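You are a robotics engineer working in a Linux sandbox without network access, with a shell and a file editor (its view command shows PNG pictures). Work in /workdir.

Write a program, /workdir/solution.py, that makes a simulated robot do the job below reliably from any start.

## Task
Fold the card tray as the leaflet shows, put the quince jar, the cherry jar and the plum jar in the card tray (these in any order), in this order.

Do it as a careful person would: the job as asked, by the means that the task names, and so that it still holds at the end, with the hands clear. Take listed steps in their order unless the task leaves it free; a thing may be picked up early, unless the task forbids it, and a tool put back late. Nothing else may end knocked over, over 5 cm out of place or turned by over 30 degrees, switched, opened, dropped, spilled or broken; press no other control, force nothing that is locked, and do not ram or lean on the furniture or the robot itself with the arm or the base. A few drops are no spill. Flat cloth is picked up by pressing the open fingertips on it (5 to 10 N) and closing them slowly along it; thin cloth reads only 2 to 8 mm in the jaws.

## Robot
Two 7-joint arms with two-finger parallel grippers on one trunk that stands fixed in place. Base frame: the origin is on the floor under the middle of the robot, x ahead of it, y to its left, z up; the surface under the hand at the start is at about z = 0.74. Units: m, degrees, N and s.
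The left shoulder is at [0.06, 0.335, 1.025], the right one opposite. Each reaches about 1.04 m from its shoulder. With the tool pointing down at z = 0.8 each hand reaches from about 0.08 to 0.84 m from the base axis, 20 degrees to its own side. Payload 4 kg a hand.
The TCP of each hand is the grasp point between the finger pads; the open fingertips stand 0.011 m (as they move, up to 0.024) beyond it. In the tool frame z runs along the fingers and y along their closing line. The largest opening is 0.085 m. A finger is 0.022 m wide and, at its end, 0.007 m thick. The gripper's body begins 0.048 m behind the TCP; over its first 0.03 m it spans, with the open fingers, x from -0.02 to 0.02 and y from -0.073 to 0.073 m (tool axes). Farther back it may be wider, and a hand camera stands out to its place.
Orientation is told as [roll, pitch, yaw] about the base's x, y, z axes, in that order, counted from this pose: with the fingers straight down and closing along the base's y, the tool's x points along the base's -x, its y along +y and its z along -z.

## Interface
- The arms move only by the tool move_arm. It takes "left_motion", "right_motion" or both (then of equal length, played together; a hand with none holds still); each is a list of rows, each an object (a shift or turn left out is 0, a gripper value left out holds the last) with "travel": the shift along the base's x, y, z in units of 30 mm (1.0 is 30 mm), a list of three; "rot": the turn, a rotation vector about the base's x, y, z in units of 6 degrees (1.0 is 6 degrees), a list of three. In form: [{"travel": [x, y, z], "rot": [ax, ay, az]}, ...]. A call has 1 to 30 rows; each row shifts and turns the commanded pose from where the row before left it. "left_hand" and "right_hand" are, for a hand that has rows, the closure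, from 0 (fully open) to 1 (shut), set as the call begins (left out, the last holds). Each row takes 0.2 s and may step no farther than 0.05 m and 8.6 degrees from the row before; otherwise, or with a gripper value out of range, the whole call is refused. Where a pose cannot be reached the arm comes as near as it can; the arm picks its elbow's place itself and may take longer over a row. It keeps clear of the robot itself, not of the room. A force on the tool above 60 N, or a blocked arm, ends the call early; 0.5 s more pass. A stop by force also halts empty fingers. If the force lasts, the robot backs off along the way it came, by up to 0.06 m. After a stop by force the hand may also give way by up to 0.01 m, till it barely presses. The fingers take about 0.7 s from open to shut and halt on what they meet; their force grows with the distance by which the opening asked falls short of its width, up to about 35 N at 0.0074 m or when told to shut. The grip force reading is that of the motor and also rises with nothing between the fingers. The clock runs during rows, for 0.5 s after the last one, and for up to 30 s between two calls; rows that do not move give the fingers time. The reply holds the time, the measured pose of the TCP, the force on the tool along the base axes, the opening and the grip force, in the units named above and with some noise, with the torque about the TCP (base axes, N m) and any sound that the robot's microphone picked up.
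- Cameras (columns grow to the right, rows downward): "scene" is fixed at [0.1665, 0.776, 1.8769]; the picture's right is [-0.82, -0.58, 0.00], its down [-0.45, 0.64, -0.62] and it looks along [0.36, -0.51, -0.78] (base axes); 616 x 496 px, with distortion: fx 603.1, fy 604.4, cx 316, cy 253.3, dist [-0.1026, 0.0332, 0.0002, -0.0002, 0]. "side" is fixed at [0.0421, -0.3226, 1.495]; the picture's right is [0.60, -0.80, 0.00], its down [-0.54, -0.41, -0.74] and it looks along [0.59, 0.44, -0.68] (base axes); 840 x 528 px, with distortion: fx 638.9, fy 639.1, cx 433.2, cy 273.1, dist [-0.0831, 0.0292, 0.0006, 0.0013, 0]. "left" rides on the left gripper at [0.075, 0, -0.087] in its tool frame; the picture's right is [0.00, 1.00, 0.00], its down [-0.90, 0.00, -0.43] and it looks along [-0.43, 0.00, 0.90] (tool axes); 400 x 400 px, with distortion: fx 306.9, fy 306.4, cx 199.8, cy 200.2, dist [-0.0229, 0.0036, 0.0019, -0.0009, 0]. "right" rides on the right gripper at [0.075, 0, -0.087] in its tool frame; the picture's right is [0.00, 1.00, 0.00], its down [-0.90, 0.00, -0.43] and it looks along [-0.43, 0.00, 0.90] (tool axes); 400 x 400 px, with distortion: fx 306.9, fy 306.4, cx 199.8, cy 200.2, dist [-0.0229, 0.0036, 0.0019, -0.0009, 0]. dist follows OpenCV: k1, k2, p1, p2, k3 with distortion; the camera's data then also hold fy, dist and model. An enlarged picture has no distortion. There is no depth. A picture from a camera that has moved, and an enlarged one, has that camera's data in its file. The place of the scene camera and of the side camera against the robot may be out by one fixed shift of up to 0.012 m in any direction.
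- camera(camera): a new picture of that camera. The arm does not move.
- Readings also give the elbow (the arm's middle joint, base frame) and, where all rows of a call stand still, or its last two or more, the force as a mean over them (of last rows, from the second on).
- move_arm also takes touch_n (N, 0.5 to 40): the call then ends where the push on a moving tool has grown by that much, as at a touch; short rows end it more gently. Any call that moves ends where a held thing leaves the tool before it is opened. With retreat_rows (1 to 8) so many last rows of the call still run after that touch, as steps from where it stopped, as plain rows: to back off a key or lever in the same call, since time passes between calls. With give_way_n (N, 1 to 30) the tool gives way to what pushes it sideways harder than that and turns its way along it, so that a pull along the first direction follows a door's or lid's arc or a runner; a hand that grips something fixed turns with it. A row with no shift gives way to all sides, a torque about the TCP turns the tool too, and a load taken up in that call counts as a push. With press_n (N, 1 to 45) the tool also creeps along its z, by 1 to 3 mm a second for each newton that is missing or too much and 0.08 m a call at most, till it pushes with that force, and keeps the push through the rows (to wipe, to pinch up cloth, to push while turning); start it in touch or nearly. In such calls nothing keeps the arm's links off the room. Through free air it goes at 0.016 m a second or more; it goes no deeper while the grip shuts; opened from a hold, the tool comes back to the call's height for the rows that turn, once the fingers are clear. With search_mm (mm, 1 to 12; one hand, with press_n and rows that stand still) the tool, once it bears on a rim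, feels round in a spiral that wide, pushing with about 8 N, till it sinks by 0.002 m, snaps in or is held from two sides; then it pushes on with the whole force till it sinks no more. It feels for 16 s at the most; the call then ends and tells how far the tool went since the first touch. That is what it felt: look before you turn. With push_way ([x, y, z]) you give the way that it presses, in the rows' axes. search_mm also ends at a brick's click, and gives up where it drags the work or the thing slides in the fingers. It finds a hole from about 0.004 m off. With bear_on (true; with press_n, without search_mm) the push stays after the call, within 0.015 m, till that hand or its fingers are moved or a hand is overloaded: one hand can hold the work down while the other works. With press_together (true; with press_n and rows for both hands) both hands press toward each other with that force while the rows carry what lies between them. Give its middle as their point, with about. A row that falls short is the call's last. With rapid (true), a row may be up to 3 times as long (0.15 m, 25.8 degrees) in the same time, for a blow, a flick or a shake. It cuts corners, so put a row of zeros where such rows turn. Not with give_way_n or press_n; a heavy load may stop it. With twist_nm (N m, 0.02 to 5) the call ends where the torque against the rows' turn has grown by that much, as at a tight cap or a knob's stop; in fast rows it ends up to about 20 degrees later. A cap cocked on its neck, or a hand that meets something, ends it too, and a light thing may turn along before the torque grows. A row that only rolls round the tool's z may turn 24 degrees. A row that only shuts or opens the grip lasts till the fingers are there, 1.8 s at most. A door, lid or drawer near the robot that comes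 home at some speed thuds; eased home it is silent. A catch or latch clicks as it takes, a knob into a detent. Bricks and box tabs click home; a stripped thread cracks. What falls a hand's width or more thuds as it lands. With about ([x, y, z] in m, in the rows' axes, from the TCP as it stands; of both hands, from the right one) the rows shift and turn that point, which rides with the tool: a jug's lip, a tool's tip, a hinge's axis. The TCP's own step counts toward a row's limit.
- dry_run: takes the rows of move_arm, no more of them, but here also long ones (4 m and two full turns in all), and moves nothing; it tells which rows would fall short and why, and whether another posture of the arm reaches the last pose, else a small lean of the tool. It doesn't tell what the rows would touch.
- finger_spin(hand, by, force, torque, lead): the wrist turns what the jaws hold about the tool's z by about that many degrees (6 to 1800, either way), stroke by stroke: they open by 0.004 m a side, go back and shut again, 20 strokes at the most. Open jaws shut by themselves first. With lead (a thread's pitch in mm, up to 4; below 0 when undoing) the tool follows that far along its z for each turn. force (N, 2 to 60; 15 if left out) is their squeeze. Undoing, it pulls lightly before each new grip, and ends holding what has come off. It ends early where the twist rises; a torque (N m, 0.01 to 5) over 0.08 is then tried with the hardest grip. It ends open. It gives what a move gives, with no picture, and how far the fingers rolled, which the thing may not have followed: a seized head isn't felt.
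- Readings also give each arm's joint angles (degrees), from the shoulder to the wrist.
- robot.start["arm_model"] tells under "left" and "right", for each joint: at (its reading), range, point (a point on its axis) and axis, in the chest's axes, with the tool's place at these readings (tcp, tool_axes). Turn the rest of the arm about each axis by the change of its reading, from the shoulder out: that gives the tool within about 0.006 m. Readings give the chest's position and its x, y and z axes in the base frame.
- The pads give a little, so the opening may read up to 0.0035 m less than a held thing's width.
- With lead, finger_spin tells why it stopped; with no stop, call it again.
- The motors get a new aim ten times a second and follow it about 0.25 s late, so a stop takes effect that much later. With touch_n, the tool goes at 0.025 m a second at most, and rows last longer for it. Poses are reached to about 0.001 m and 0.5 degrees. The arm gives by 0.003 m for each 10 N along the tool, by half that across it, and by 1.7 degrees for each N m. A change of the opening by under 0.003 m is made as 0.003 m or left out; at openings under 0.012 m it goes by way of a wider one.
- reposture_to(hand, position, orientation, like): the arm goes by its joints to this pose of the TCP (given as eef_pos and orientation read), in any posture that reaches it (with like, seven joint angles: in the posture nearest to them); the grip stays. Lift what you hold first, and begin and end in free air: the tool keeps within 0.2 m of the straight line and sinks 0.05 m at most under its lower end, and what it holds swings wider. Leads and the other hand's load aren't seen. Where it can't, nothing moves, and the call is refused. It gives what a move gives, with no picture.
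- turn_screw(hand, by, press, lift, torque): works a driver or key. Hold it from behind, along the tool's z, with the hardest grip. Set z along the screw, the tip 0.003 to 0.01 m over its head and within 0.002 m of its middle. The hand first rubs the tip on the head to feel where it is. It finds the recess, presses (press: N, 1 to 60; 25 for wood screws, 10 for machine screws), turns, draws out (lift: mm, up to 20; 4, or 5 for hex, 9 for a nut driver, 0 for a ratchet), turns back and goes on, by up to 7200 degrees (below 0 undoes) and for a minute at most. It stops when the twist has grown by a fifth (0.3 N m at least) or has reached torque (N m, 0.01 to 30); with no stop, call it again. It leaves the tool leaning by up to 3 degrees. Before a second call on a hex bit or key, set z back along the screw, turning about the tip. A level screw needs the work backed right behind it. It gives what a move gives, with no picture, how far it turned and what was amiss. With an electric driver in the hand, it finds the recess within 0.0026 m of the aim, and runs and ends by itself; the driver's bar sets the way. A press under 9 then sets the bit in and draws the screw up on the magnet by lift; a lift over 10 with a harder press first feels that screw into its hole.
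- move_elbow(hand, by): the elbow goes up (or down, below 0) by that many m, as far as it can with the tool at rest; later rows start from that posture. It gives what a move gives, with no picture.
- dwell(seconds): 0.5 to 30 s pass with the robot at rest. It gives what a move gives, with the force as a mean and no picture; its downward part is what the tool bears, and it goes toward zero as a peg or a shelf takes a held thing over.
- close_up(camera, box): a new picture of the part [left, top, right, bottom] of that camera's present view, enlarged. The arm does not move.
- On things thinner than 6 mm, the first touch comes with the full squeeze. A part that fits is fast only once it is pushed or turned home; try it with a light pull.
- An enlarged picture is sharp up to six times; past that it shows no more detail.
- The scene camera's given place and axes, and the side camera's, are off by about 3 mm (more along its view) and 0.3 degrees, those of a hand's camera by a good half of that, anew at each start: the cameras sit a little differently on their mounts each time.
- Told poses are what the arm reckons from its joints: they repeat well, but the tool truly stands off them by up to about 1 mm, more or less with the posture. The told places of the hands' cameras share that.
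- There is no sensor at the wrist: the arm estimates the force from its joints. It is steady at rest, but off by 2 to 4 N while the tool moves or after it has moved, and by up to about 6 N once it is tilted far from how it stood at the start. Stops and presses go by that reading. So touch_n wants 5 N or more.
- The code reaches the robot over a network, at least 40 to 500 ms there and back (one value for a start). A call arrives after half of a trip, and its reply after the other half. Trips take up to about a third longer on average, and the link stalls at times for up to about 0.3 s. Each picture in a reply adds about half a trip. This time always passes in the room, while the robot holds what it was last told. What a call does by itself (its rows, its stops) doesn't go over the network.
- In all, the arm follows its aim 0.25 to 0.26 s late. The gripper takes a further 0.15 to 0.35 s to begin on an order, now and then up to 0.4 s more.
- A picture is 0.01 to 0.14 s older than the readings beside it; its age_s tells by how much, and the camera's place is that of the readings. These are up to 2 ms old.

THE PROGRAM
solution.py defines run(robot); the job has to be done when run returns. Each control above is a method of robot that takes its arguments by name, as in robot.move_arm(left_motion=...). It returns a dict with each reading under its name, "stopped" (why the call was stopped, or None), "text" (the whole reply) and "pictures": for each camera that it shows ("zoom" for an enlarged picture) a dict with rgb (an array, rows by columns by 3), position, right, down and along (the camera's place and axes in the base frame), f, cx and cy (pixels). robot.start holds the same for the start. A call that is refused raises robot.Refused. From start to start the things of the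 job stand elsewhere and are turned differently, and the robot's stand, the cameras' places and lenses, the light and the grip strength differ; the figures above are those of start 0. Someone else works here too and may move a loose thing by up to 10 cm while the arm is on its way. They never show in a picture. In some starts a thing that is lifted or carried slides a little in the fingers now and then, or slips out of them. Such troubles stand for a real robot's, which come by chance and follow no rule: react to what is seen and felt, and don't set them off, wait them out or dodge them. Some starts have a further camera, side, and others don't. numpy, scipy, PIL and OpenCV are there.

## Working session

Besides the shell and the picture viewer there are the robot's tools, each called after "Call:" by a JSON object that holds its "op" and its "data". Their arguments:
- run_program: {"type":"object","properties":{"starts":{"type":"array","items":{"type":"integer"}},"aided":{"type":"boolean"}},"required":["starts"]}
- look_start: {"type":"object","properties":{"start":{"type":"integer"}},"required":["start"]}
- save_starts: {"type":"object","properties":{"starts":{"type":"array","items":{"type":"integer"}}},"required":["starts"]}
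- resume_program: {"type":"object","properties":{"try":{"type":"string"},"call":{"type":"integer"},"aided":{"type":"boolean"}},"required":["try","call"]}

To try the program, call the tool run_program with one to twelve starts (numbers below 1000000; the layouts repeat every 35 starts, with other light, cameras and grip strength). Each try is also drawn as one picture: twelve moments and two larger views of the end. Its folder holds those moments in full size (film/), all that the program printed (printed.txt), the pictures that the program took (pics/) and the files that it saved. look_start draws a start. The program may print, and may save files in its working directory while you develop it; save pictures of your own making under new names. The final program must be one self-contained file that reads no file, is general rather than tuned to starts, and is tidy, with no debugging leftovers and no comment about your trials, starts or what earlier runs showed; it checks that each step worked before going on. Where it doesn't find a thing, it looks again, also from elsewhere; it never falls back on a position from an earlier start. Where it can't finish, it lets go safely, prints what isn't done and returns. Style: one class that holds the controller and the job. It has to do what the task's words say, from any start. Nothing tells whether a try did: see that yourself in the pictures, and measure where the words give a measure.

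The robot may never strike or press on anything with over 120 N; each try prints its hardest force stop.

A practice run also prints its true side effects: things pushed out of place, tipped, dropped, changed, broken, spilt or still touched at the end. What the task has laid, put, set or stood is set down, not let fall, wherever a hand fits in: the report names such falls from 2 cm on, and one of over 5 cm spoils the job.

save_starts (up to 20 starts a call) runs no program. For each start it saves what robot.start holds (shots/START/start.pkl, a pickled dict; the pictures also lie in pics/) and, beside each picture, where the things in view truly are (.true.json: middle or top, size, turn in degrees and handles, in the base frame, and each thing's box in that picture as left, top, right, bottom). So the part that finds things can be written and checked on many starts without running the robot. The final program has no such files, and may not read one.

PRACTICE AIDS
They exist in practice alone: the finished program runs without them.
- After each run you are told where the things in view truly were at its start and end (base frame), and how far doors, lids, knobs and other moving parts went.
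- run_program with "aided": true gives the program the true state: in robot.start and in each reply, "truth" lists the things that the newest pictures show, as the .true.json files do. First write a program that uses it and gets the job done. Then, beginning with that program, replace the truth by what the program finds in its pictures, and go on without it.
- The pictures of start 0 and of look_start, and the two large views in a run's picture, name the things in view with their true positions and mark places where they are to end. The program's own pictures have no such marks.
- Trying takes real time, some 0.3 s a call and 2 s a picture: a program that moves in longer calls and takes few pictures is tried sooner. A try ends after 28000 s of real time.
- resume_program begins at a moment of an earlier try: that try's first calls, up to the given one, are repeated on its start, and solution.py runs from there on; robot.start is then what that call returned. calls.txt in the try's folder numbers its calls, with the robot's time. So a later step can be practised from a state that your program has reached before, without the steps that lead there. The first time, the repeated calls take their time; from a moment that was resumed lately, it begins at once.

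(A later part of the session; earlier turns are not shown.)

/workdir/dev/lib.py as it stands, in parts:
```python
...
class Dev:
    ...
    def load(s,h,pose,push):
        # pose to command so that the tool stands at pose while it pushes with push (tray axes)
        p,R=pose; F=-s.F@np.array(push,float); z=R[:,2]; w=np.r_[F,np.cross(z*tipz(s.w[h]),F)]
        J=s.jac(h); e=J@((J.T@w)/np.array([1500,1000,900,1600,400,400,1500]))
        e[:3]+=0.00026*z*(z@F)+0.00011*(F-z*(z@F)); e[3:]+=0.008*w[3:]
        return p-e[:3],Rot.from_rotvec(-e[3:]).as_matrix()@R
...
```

```bash
cd /workdir; python3 - <<'E'
import json,glob,pickle
for f in glob.glob('shots/34/pics/*.true.json'):
    for t in json.load(open(f))['things']:
        if t['name']=='leaflet': print(f,t)
s=pickle.load(open('shots/34/start.pkl','rb'))
print(s.keys()); print({k:(v if k!='rgb' else v.shape) for k,v in s['pictures']['scene'].items()}); print({k:(v if k!='rgb' else v.shape) for k,v in s['pictures']['left'].items()})
E
cat > dev/plan_view.py <<'E'
import pickle,numpy as np,cv2,sys
def proj(c,P):
    Q=P-np.array(c['position']); z=Q@np.array(c['along']); x=Q@np.array(c['right'])/z; y=Q@np.array(c['down'])/z
    r2=x*x+y*y; bad=(z<0.05)|(r2>1.2)
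    if 'dist' in c:
        k1,k2,p1,p2,k3=c['dist']; k=1+k1*r2+k2*r2*r2+k3*r2**3
        x,y=x*k+2*p1*x*y+p2*(r2+2*x*x),y*k+p1*(r2+2*y*y)+2*p2*x*y
    u=c['cx']+c['f']*x; v=c['cy']+c.get('fy',c['f'])*y
    u[bad]=-9
    return u.astype('f4'),v.astype('f4')
if __name__=='__main__':
    ims=[]
    for n in range(int(sys.argv[1]),int(sys.argv[2])):
        s=pickle.load(open(f'/workdir/shots/{n}/start.pkl','rb')); k=0.003
        x,y=np.meshgrid(np.arange(1.15,0.15,-k),np.arange(0.75,-0.75,-k),indexing='ij')
        c=s['pictures']['scene']; im=cv2.remap(c['rgb'],*proj(c,np.stack([x,y,0*x+0.74],-1)),cv2.INTER_LINEAR)
        for a in np.arange(0.2,1.15,0.1):
            for b in np.arange(-0.7,0.75,0.1): cv2.circle(im,(round((0.75-b)/k),round((1.15-a)/k)),1+int(abs(b)<0.01 and abs(a-0.5)<0.01)*2,(255,0,0),-1)
        cv2.putText(im,str(n),(5,20),0,0.7,(255,0,255),2); ims.append(im)
    while len(ims)%3: ims.append(0*im)
    cv2.imwrite('/workdir/view/sheet.png',np.vstack([np.hstack(ims[i:i+3]) for i in range(0,len(ims),3)])[...,::-1])
E
python3 dev/plan_view.py 0 12
```

```text
shots/34/pics/000_side.true.json {'name': 'leaflet', 'centre': [0.863, 0.178, 0.873], 'size': [0.42, 0.193, 0.265], 'yaw': -76.0, 'tilt': 0, 'foot_top_z': [0.74, 1.005], 'box': [459, 132, 598, 296]}
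shots/34/pics/000_scene.true.json {'name': 'leaflet', 'centre': [0.863, 0.178, 0.873], 'size': [0.42, 0.193, 0.265], 'yaw': -76.0, 'tilt': 0, 'foot_top_z': [0.74, 1.005], 'box': [354, 52, 551, 267]}
shots/34/pics/000_right.true.json {'name': 'leaflet', 'centre': [0.863, 0.178, 0.873], 'size': [0.42, 0.193, 0.265], 'yaw': -76.0, 'tilt': 0, 'foot_top_z': [0.74, 1.005], 'box': [386, 312, 404, 324]}
shots/34/pics/000_left.true.json {'name': 'leaflet', 'centre': [0.863, 0.178, 0.873], 'size': [0.42, 0.193, 0.265], 'yaw': -76.0, 'tilt': 0, 'foot_top_z': [0.74, 1.005], 'box': [97, 273, 404, 405]}
dict_keys(['stopped', 'text', 'time_s', 'left_eef_pos', 'left_orientation', 'left_contact_force', 'left_ft_torque', 'left_grip_width', 'left_gripper_force', 'left_joint angles', 'left_elbow', 'right_eef_pos', 'right_orientation', 'right_contact_force', 'right_ft_torque', 'right_grip_width', 'right_gripper_force', 'right_joint angles', 'right_elbow', 'chest position', 'chest axes', 'pictures', 'arm_model'])
{'position': array([ 0.377 , -0.6916,  1.4861]), 'right': array([ 0.9741, -0.2261,  0.    ]), 'down': array([-0.1571, -0.6767, -0.7193]), 'along': array([ 0.1627,  0.7007, -0.6947]), 'f': 512.6, 'cx': 316.0, 'cy': 253.3, 'fy': 513.7, 'dist': array([-0.1026,  0.0332,  0.0002, -0.0002,  0.    ]), 'model': 'radial', 'age_s': 0.034, 'rgb': (496, 616, 3)}
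{'position': array([0.4606, 0.0934, 1.0646]), 'right': array([ 6.e-04,  1.e+00, -1.e-04]), 'down': array([ 9.021e-01, -4.000e-04,  4.316e-01]), 'along': array([ 4.316e-01, -4.000e-04, -9.021e-01]), 'f': 306.9, 'cx': 199.8, 'cy': 200.2, 'fy': 306.4, 'dist': array([-0.0229,  0.0036,  0.0019, -0.0009,  0.    ]), 'model': 'radial', 'age_s': 0.046, 'rgb': (400, 400, 3)}
```

View /workdir/view/sheet.png

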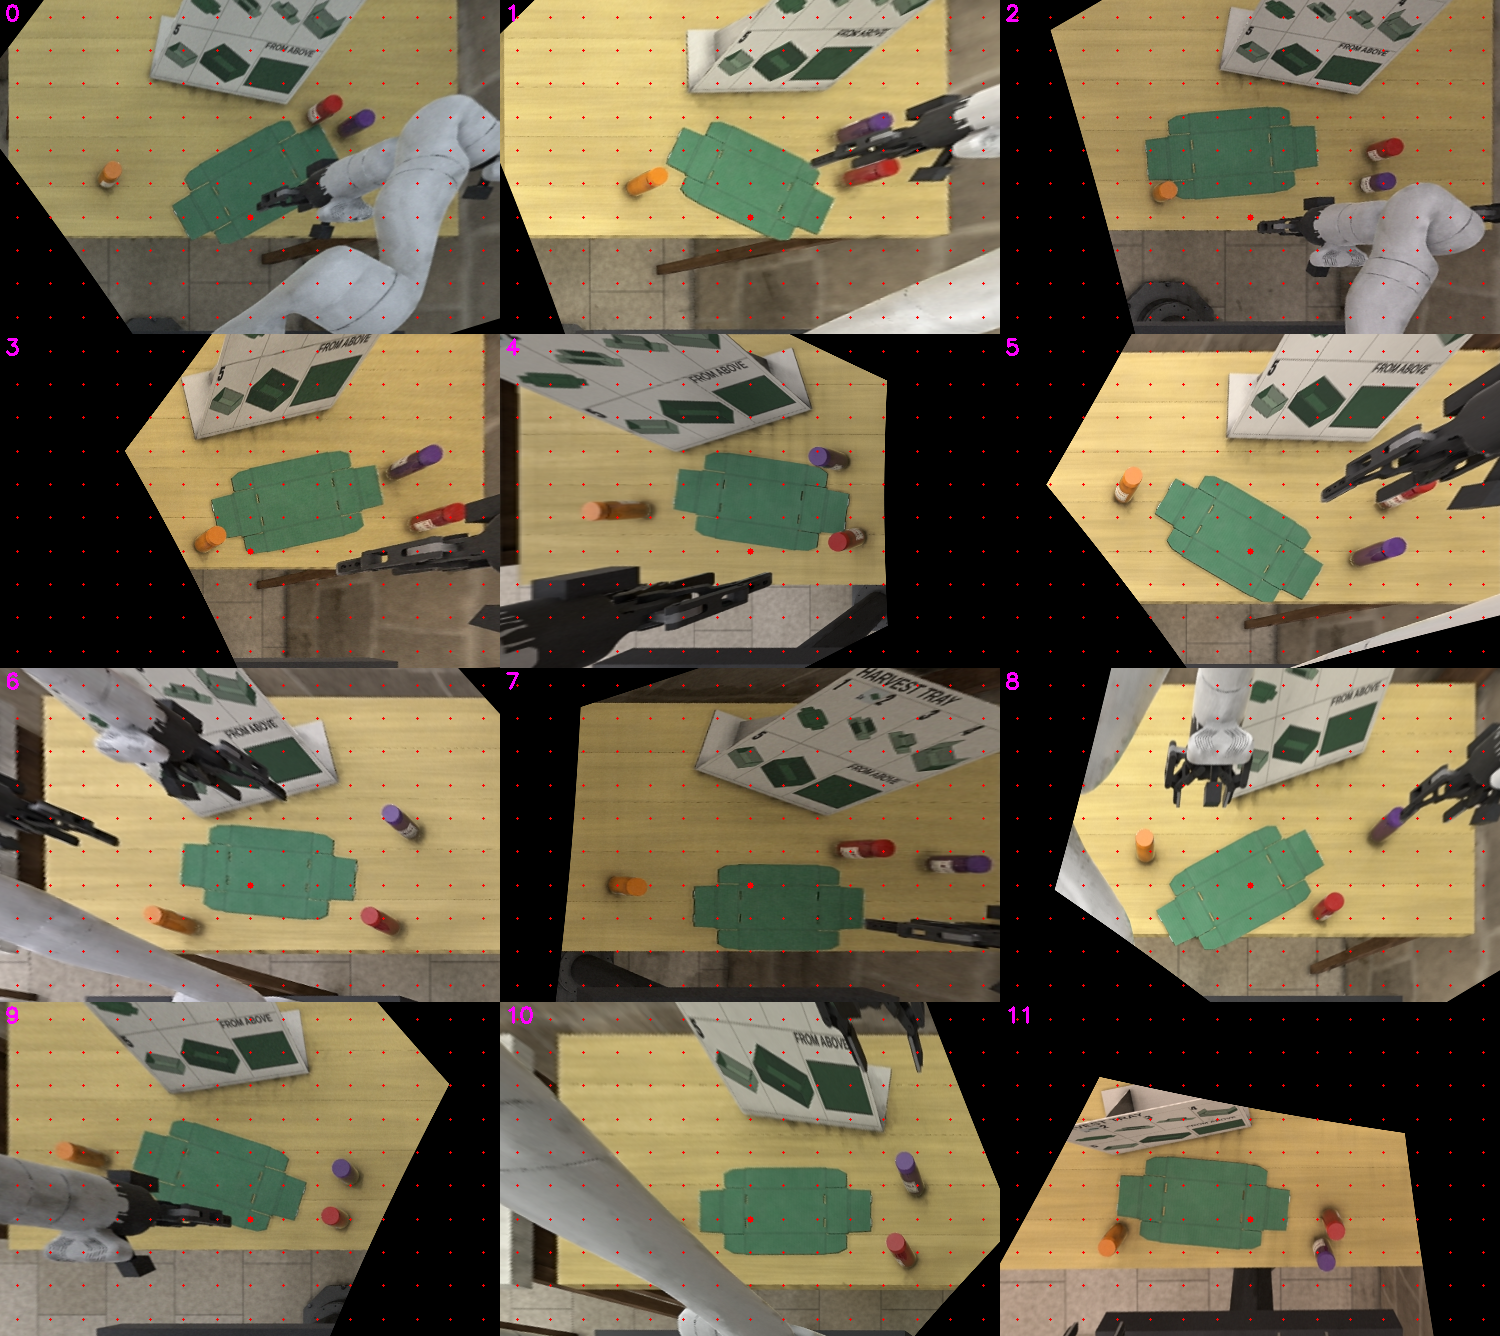

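```bash
cd /workdir; python3 dev/plan_view.py 12 24; cp view/sheet.png view/a.png; python3 dev/plan_view.py 24 35
```

```text
(no output)
```

View /workdir/view/a.png

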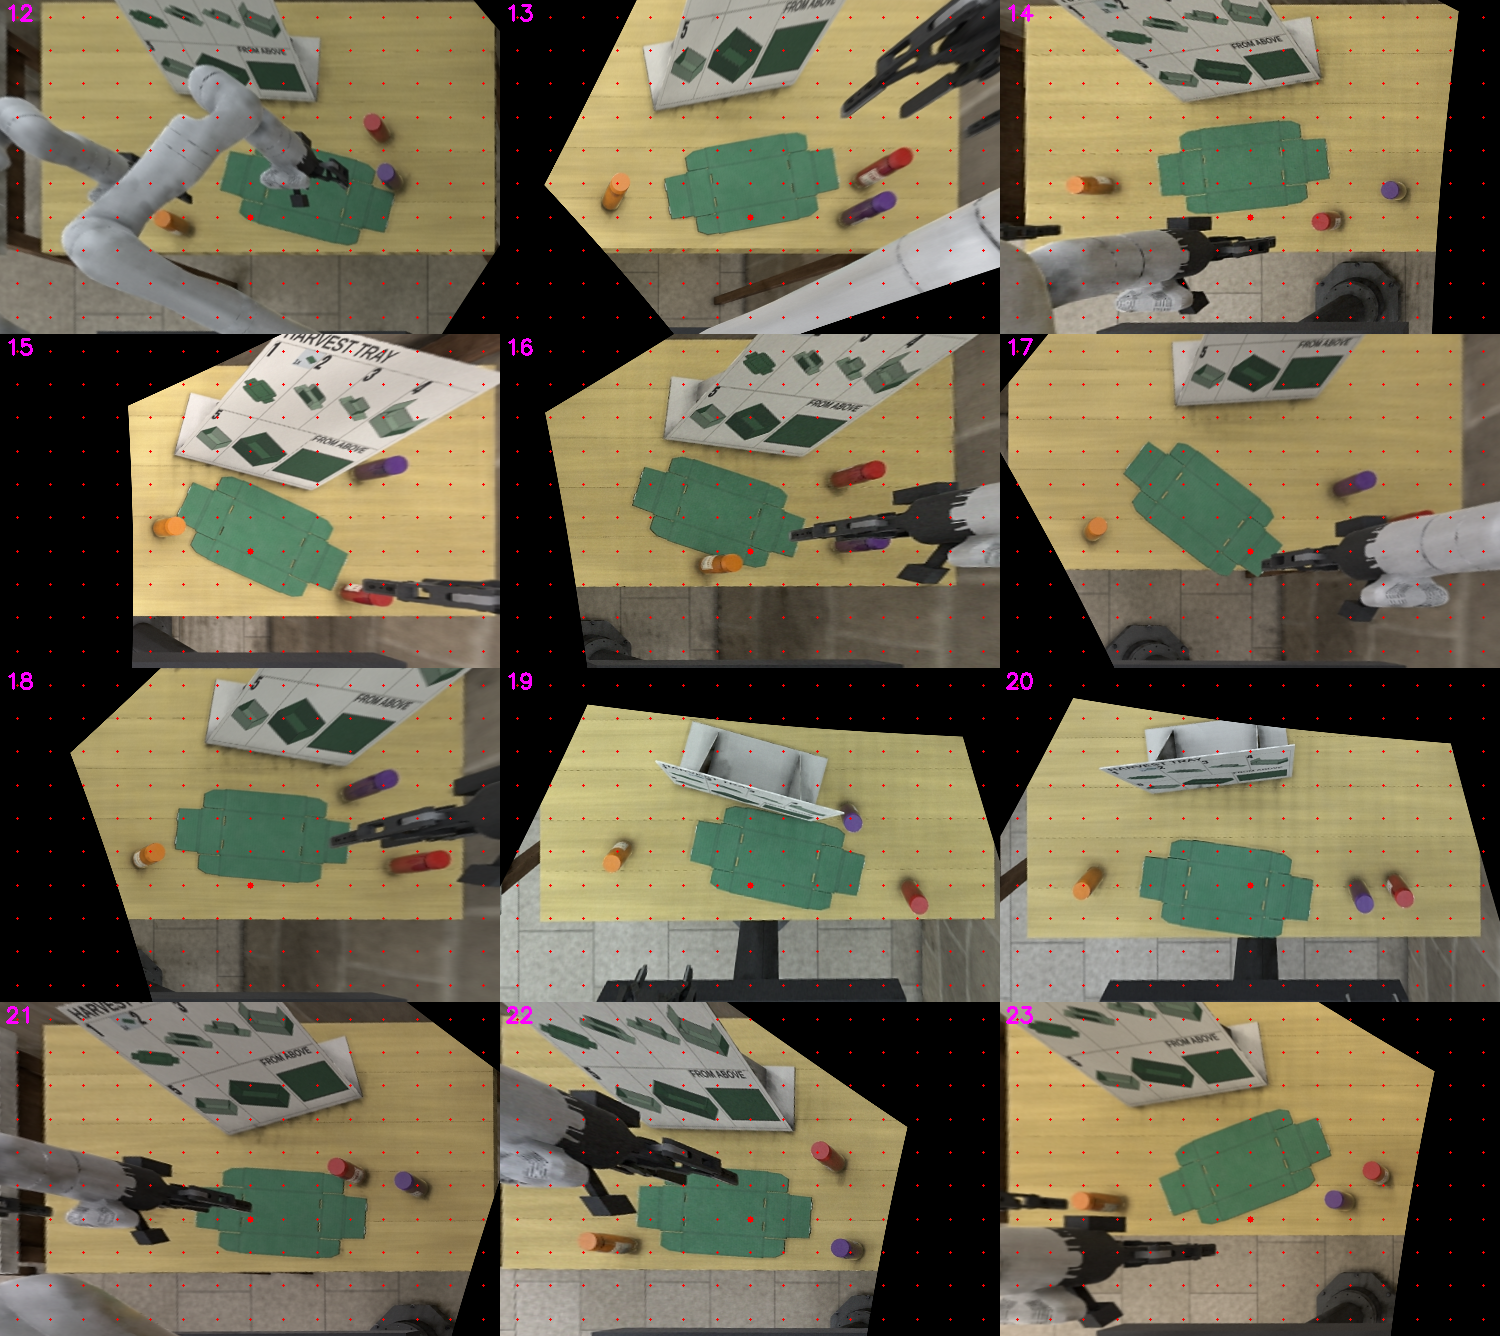

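View /workdir/view/sheet.png

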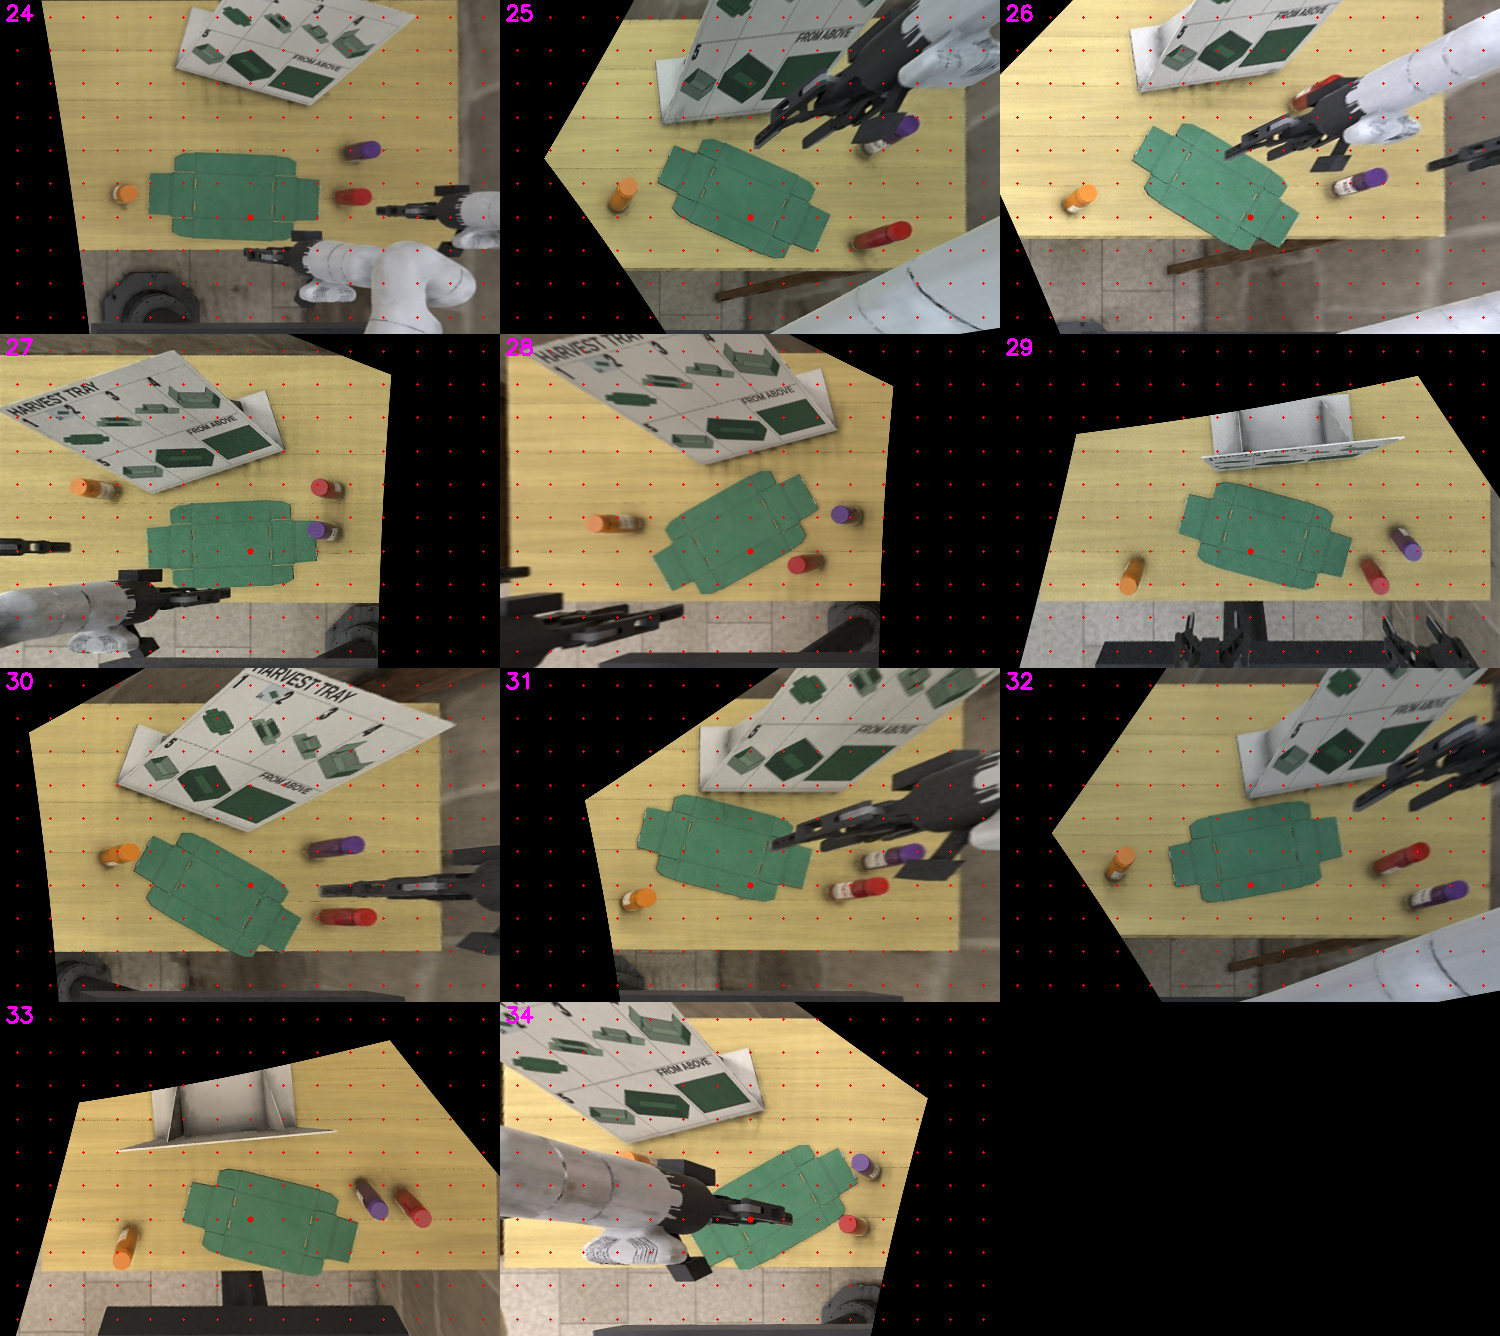

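```bash
cd /workdir; python3 - <<'E'
import json,cv2,numpy as np
ims=[];crops=[]
for n in range(35):
    for h in('left','right'):
        im=cv2.imread(f'shots/{n}/pics/000_{h}.png')
        if n in(0,7,11,28) and h=='right': ims.append(im)
        for t in json.load(open(f'shots/{n}/pics/000_{h}.true.json'))['things']:
            if 'jar' in t['name']:
                l,tp,r,b=t['box']; cx,cy=(l+r)//2,(tp+b)//2
                if 50<cx<350 and 50<cy<260: crops.append(cv2.resize(im[cy-50:cy+50,cx-50:cx+50],(200,200),interpolation=cv2.INTER_CUBIC))
print(len(crops))
crops=(crops*2)[:16]
cv2.imwrite('view/sheet.png',np.vstack([np.hstack(ims),np.hstack(crops[:8]),np.hstack(crops[8:])]))
E
```

```text
Traceback (most recent call last):
  File "<stdin>", line 9, in <module>
KeyError: 'box'
```

View /workdir/view/sheet.png

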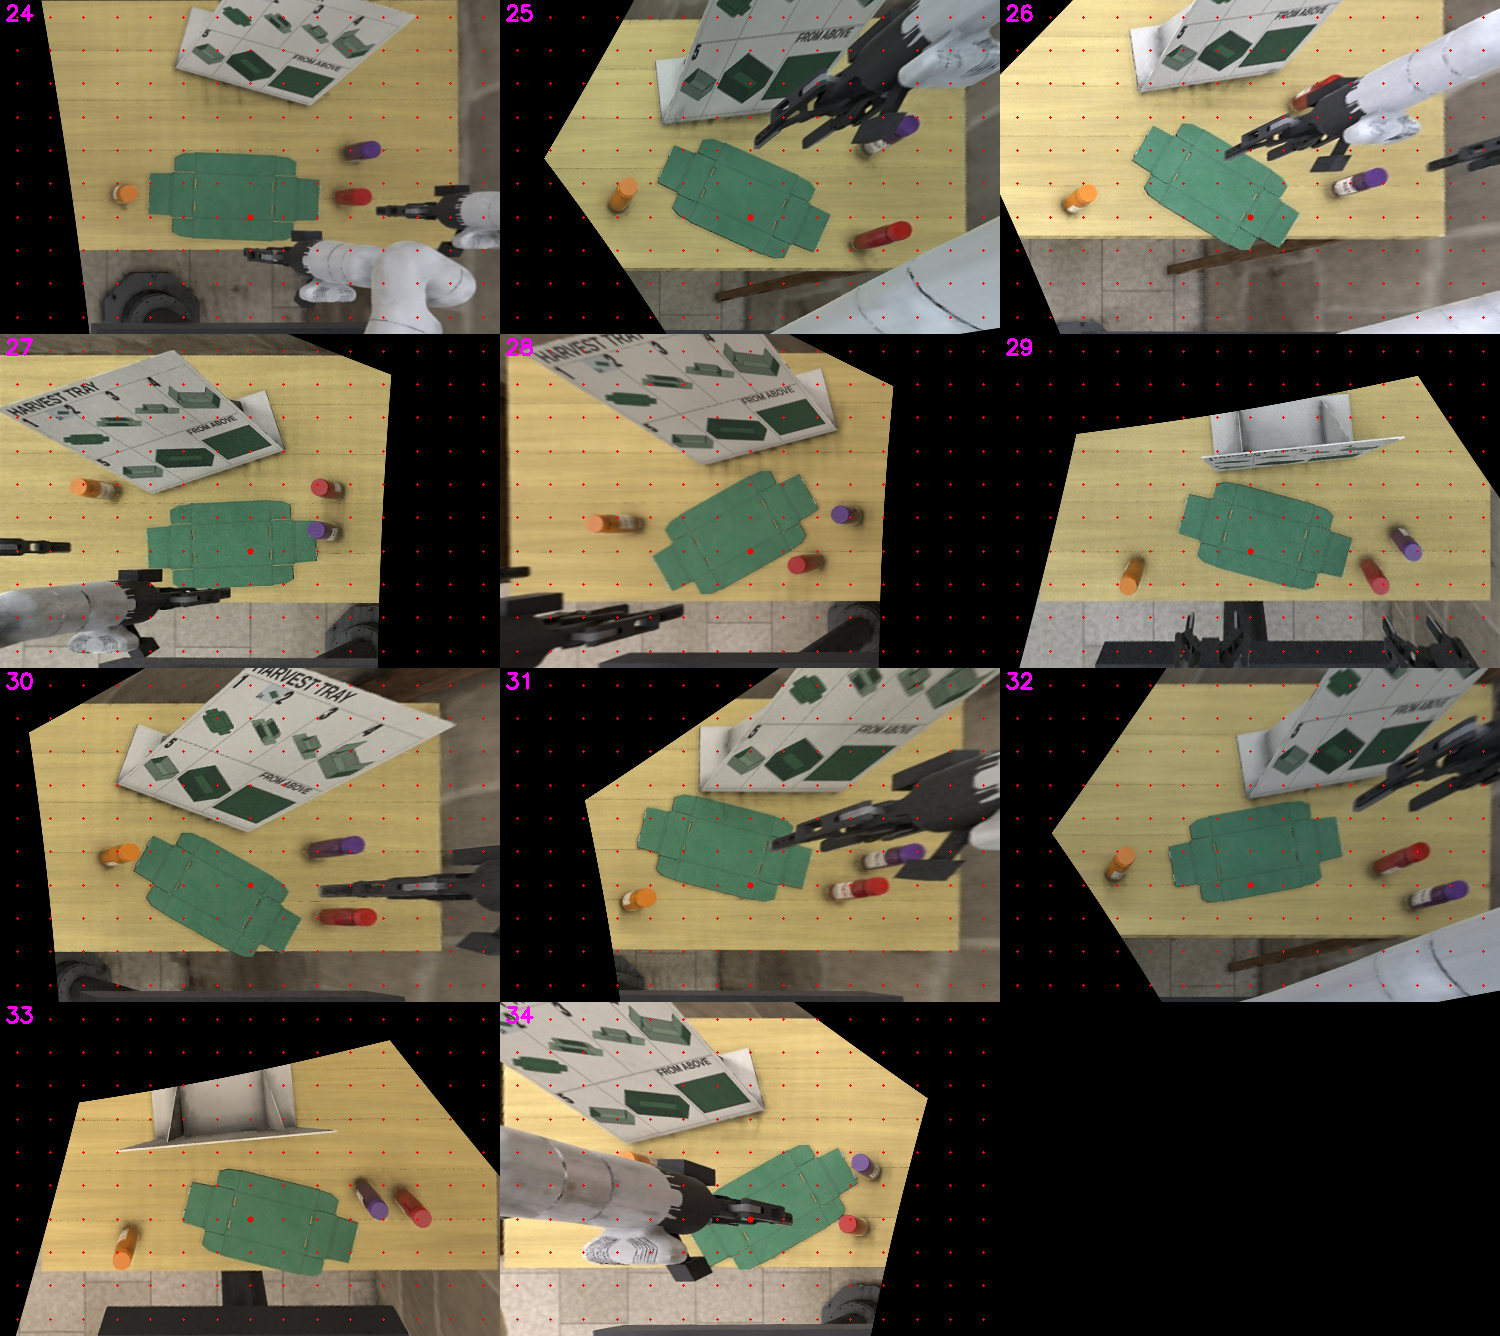

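```bash
mkdir -p /workdir/src; cd /workdir; cat > src/00_head.py <<'E'
"""Fold a roll-end card tray from its flat blank and stand three jars in it.

Lengths are millimetres and angles degrees. Places are given in the base frame's x and y, with
heights counted from the table. The tray's own axes run across it (away from the robot) and
along it (to the robot's left).
"""
import re

import cv2
import numpy as np
from scipy import ndimage
from scipy.spatial.transform import Rotation

SIDE = {"left": 1, "right": -1}
OTHER = {"left": "right", "right": "left"}
TABLE_TOP = np.array([0.0, 0.0, 740.0])
TOOL_DOWN = np.diag([-1.0, 1.0, -1.0])
FULL_OPEN = 85.0
JOINT_STIFFNESS = np.array([1500, 1000, 900, 1600, 400, 400, 1500])


def turn(axis, angle):
    return Rotation.from_euler(axis, angle, degrees=True).as_matrix()


def cos_sin(angle):
    return np.cos(np.radians(angle)), np.sin(np.radians(angle))


E
cat > src/20_arms.py <<'E'
    # ------------------------------------------------------------------ arms

    def pose(self, hand):
        """The measured TCP pose as (position, rotation)."""
        angles = self.reply[hand + "_orientation"]
        return np.array(self.reply[hand + "_eef_pos"]) * 1000 - TABLE_TOP, turn("xyz", angles) @ TOOL_DOWN

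    def opening(self, hand):
        return self.reply[hand + "_grip_width"] * 1000

    def force(self, hand):
        return np.array(self.reply[hand + "_contact_force"])

    @staticmethod
    def finger_length(width):
        """How far the fingertips stand beyond the TCP at this opening."""
        return np.interp(width, [0, 20, 40, 60, 75, 85], [24.7, 24.4, 22.7, 19.2, 15.2, 11.7])

    def fingertip(self, hand):
        position, rotation = self.pose(hand)
        return position + rotation[:, 2] * self.finger_length(self.opening(hand))

    def tip_at(self, point, rotation, width=0.0, offset=0.0):
        """The TCP pose that puts the fingertips, or a point offset along their closing line, there."""
        return np.asarray(point) - rotation @ [0, offset, self.finger_length(width)], rotation

    def loaded(self, hand, pose, push, width=0.0):
        """The pose to command so that the yielding arm stands at this pose while it pushes so."""
        model = self.robot.start["arm_model"][hand]
        changes = np.radians(np.array(self.reply[hand + "_joint angles"]) - model["at"])
        spin, shift, points, axes = np.eye(3), np.zeros(3), [], []
        for point, axis, change in zip(np.array(model["point"]), np.array(model["axis"]), changes):
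            points.append(spin @ point + shift)
            axes.append(spin @ axis)
            joint = Rotation.from_rotvec(axis * change).as_matrix()
            spin, shift = spin @ joint, shift + spin @ (point - joint @ point)
        arms = spin @ model["tcp"] + shift - np.array(points)
        jacobian = np.vstack([np.cross(axes, arms).T, np.transpose(axes)])
        position, rotation = pose
        along, force = rotation[:, 2], -np.asarray(push, float)
        torque = np.cross(along * self.finger_length(width) / 1000, force)
        give = jacobian @ (jacobian.T @ np.r_[force, torque] / JOINT_STIFFNESS)
        sag = give[:3] * 1000 + 0.11 * force + 0.15 * along * (along @ force)
        return position - sag, Rotation.from_rotvec(-give[3:] - 0.008 * torque).as_matrix() @ rotation

    @staticmethod
    def subdivide(start, waypoints, step):
        """Poses from start through the waypoints, close enough together to be one row each."""
        route = []
        for goal in waypoints:
            shift = goal[0] - start[0]
            spin = Rotation.from_matrix(goal[1] @ start[1].T).as_rotvec()
            count = int(np.ceil(max(np.linalg.norm(shift) / step, np.degrees(np.linalg.norm(spin)) / 8, 1)))
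            for part in np.arange(1, count + 1) / count:
                route.append((start[0] + shift * part, Rotation.from_rotvec(spin * part).as_matrix() @ start[1]))
            start = goal
        return route

    def send(self, routes, widths, touch):
        """One move_arm call along these routes; returns why it stopped, if it did."""
        call = {} if touch is None else {"touch_n": touch}
        for hand, route in routes.items():
            rows = []
            for position, rotation in route:
                spin = Rotation.from_matrix(rotation @ self.aim[hand][1].T).as_rotvec()
                rows.append({"travel": ((position - self.aim[hand][0]) / 30).tolist(),
                             "rot": (np.degrees(spin) / 6).tolist()})
                self.aim[hand] = position, rotation
            call[hand + "_motion"] = rows
            if hand in widths:
                call[hand + "_hand"] = float(np.clip(1 - widths[hand] / FULL_OPEN, 0, 1))
        self.reply = self.robot.move_arm(**call)
        self.heard += " ".join(re.findall(r"heard:.*", self.reply["text"]))
        if self.reply["stopped"]:
            self.settle(*SIDE)
        for hand in routes:
            if hand + " hand out of reach" in self.reply["text"]:
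                self.settle(hand)
                raise RuntimeError(f"the {hand} hand fell short of a pose")
        return self.reply["stopped"]

    def move(self, paths, step=40.0, widths=None, pause=0, touch=None):
        """Lead the hands through their waypoints together; True if a touch ended the move.

        A stop lets both arms go slack. Where it only means that springy card has left the
        fingers, the move goes on and the other hand takes up its hold again.
        """
        widths = widths or {}
        paths = {**{hand: [self.aim[hand]] for hand in widths}, **paths}
        before = dict(self.aim)
        routes = {hand: self.subdivide(self.aim[hand], path, step) for hand, path in paths.items()}
        length = max(map(len, routes.values())) + pause
        routes = {hand: route + route[-1:] * (length - len(route)) for hand, route in routes.items()}
        for _ in range(length + 5):
            stop = self.send({hand: route[:30] for hand, route in routes.items()}, widths, touch)
            if not stop:
                routes = {hand: route[30:] for hand, route in routes.items()}
                if not any(routes.values()):
                    return False
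            elif "left the tool" in stop and not self.carrying:
                row = re.search(r"row (\d+)", stop)
                done = min(int(row.group(1)) if row else 30, max(map(len, routes.values()))) - 1
                rest = {hand: routes[hand][done:] if hand in routes else [before[hand]] for hand in SIDE}
                routes = {hand: self.subdivide(self.aim[hand], path, 45) for hand, path in rest.items()}
                length = max(map(len, routes.values())) + 1
                routes = {hand: route + route[-1:] * (length - len(route)) for hand, route in routes.items()}
            elif touch is not None and "as much as was asked" in stop:
                return True
            else:
                raise RuntimeError("a move was stopped: " + stop)
        raise RuntimeError("a move kept being stopped")

    def go(self, hand, *waypoints, step=40.0, width=None, pause=0, touch=None):
        widths = None if width is None else {hand: width}
        return self.move({hand: list(waypoints)} if waypoints else {}, step, widths, pause, touch)

    def settle(self, *hands):
        """Take the measured poses of hands that bear no load as the commanded ones."""
        for hand in hands:
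            self.aim[hand] = self.pose(hand)

E
cat > dev/collect.py <<'E'
import pickle
class TrayJob:
    def __init__(self, robot):
        self.robot=robot; self.reply=robot.start; self.aim={}; self.heard=''; self.carrying=None; self.settle(*SIDE)
#ARMS
def run(robot):
    j=TrayJob(robot); out=[]
    for x,y,z,yaw,tilt in [(480,200,380,0,15),(560,170,380,90,5),(560,470,380,90,5)]:
        j.move({h:[j.tip_at((x,s*y,z),turn('z',s*yaw)@turn('y',tilt)@TOOL_DOWN)] for h,s in SIDE.items()},widths={h:0 for h in SIDE})
        print(list(j.reply['pictures']),j.reply['left_joint angles'],j.reply['right_joint angles'])
        for h in SIDE:
            r=robot.camera(camera=h); out.append((h,dict(r['pictures'][h]),r.get('truth'),j.pose(h)))
    pickle.dump(out,open('views.pkl','wb'))
E
python3 - <<'E'
s=open('/workdir/dev/collect.py').read().replace('#ARMS',open('/workdir/src/20_arms.py').read())
open('/workdir/solution.py','w').write(open('/workdir/src/00_head.py').read()+s)
E
```

```text
(no output)
```

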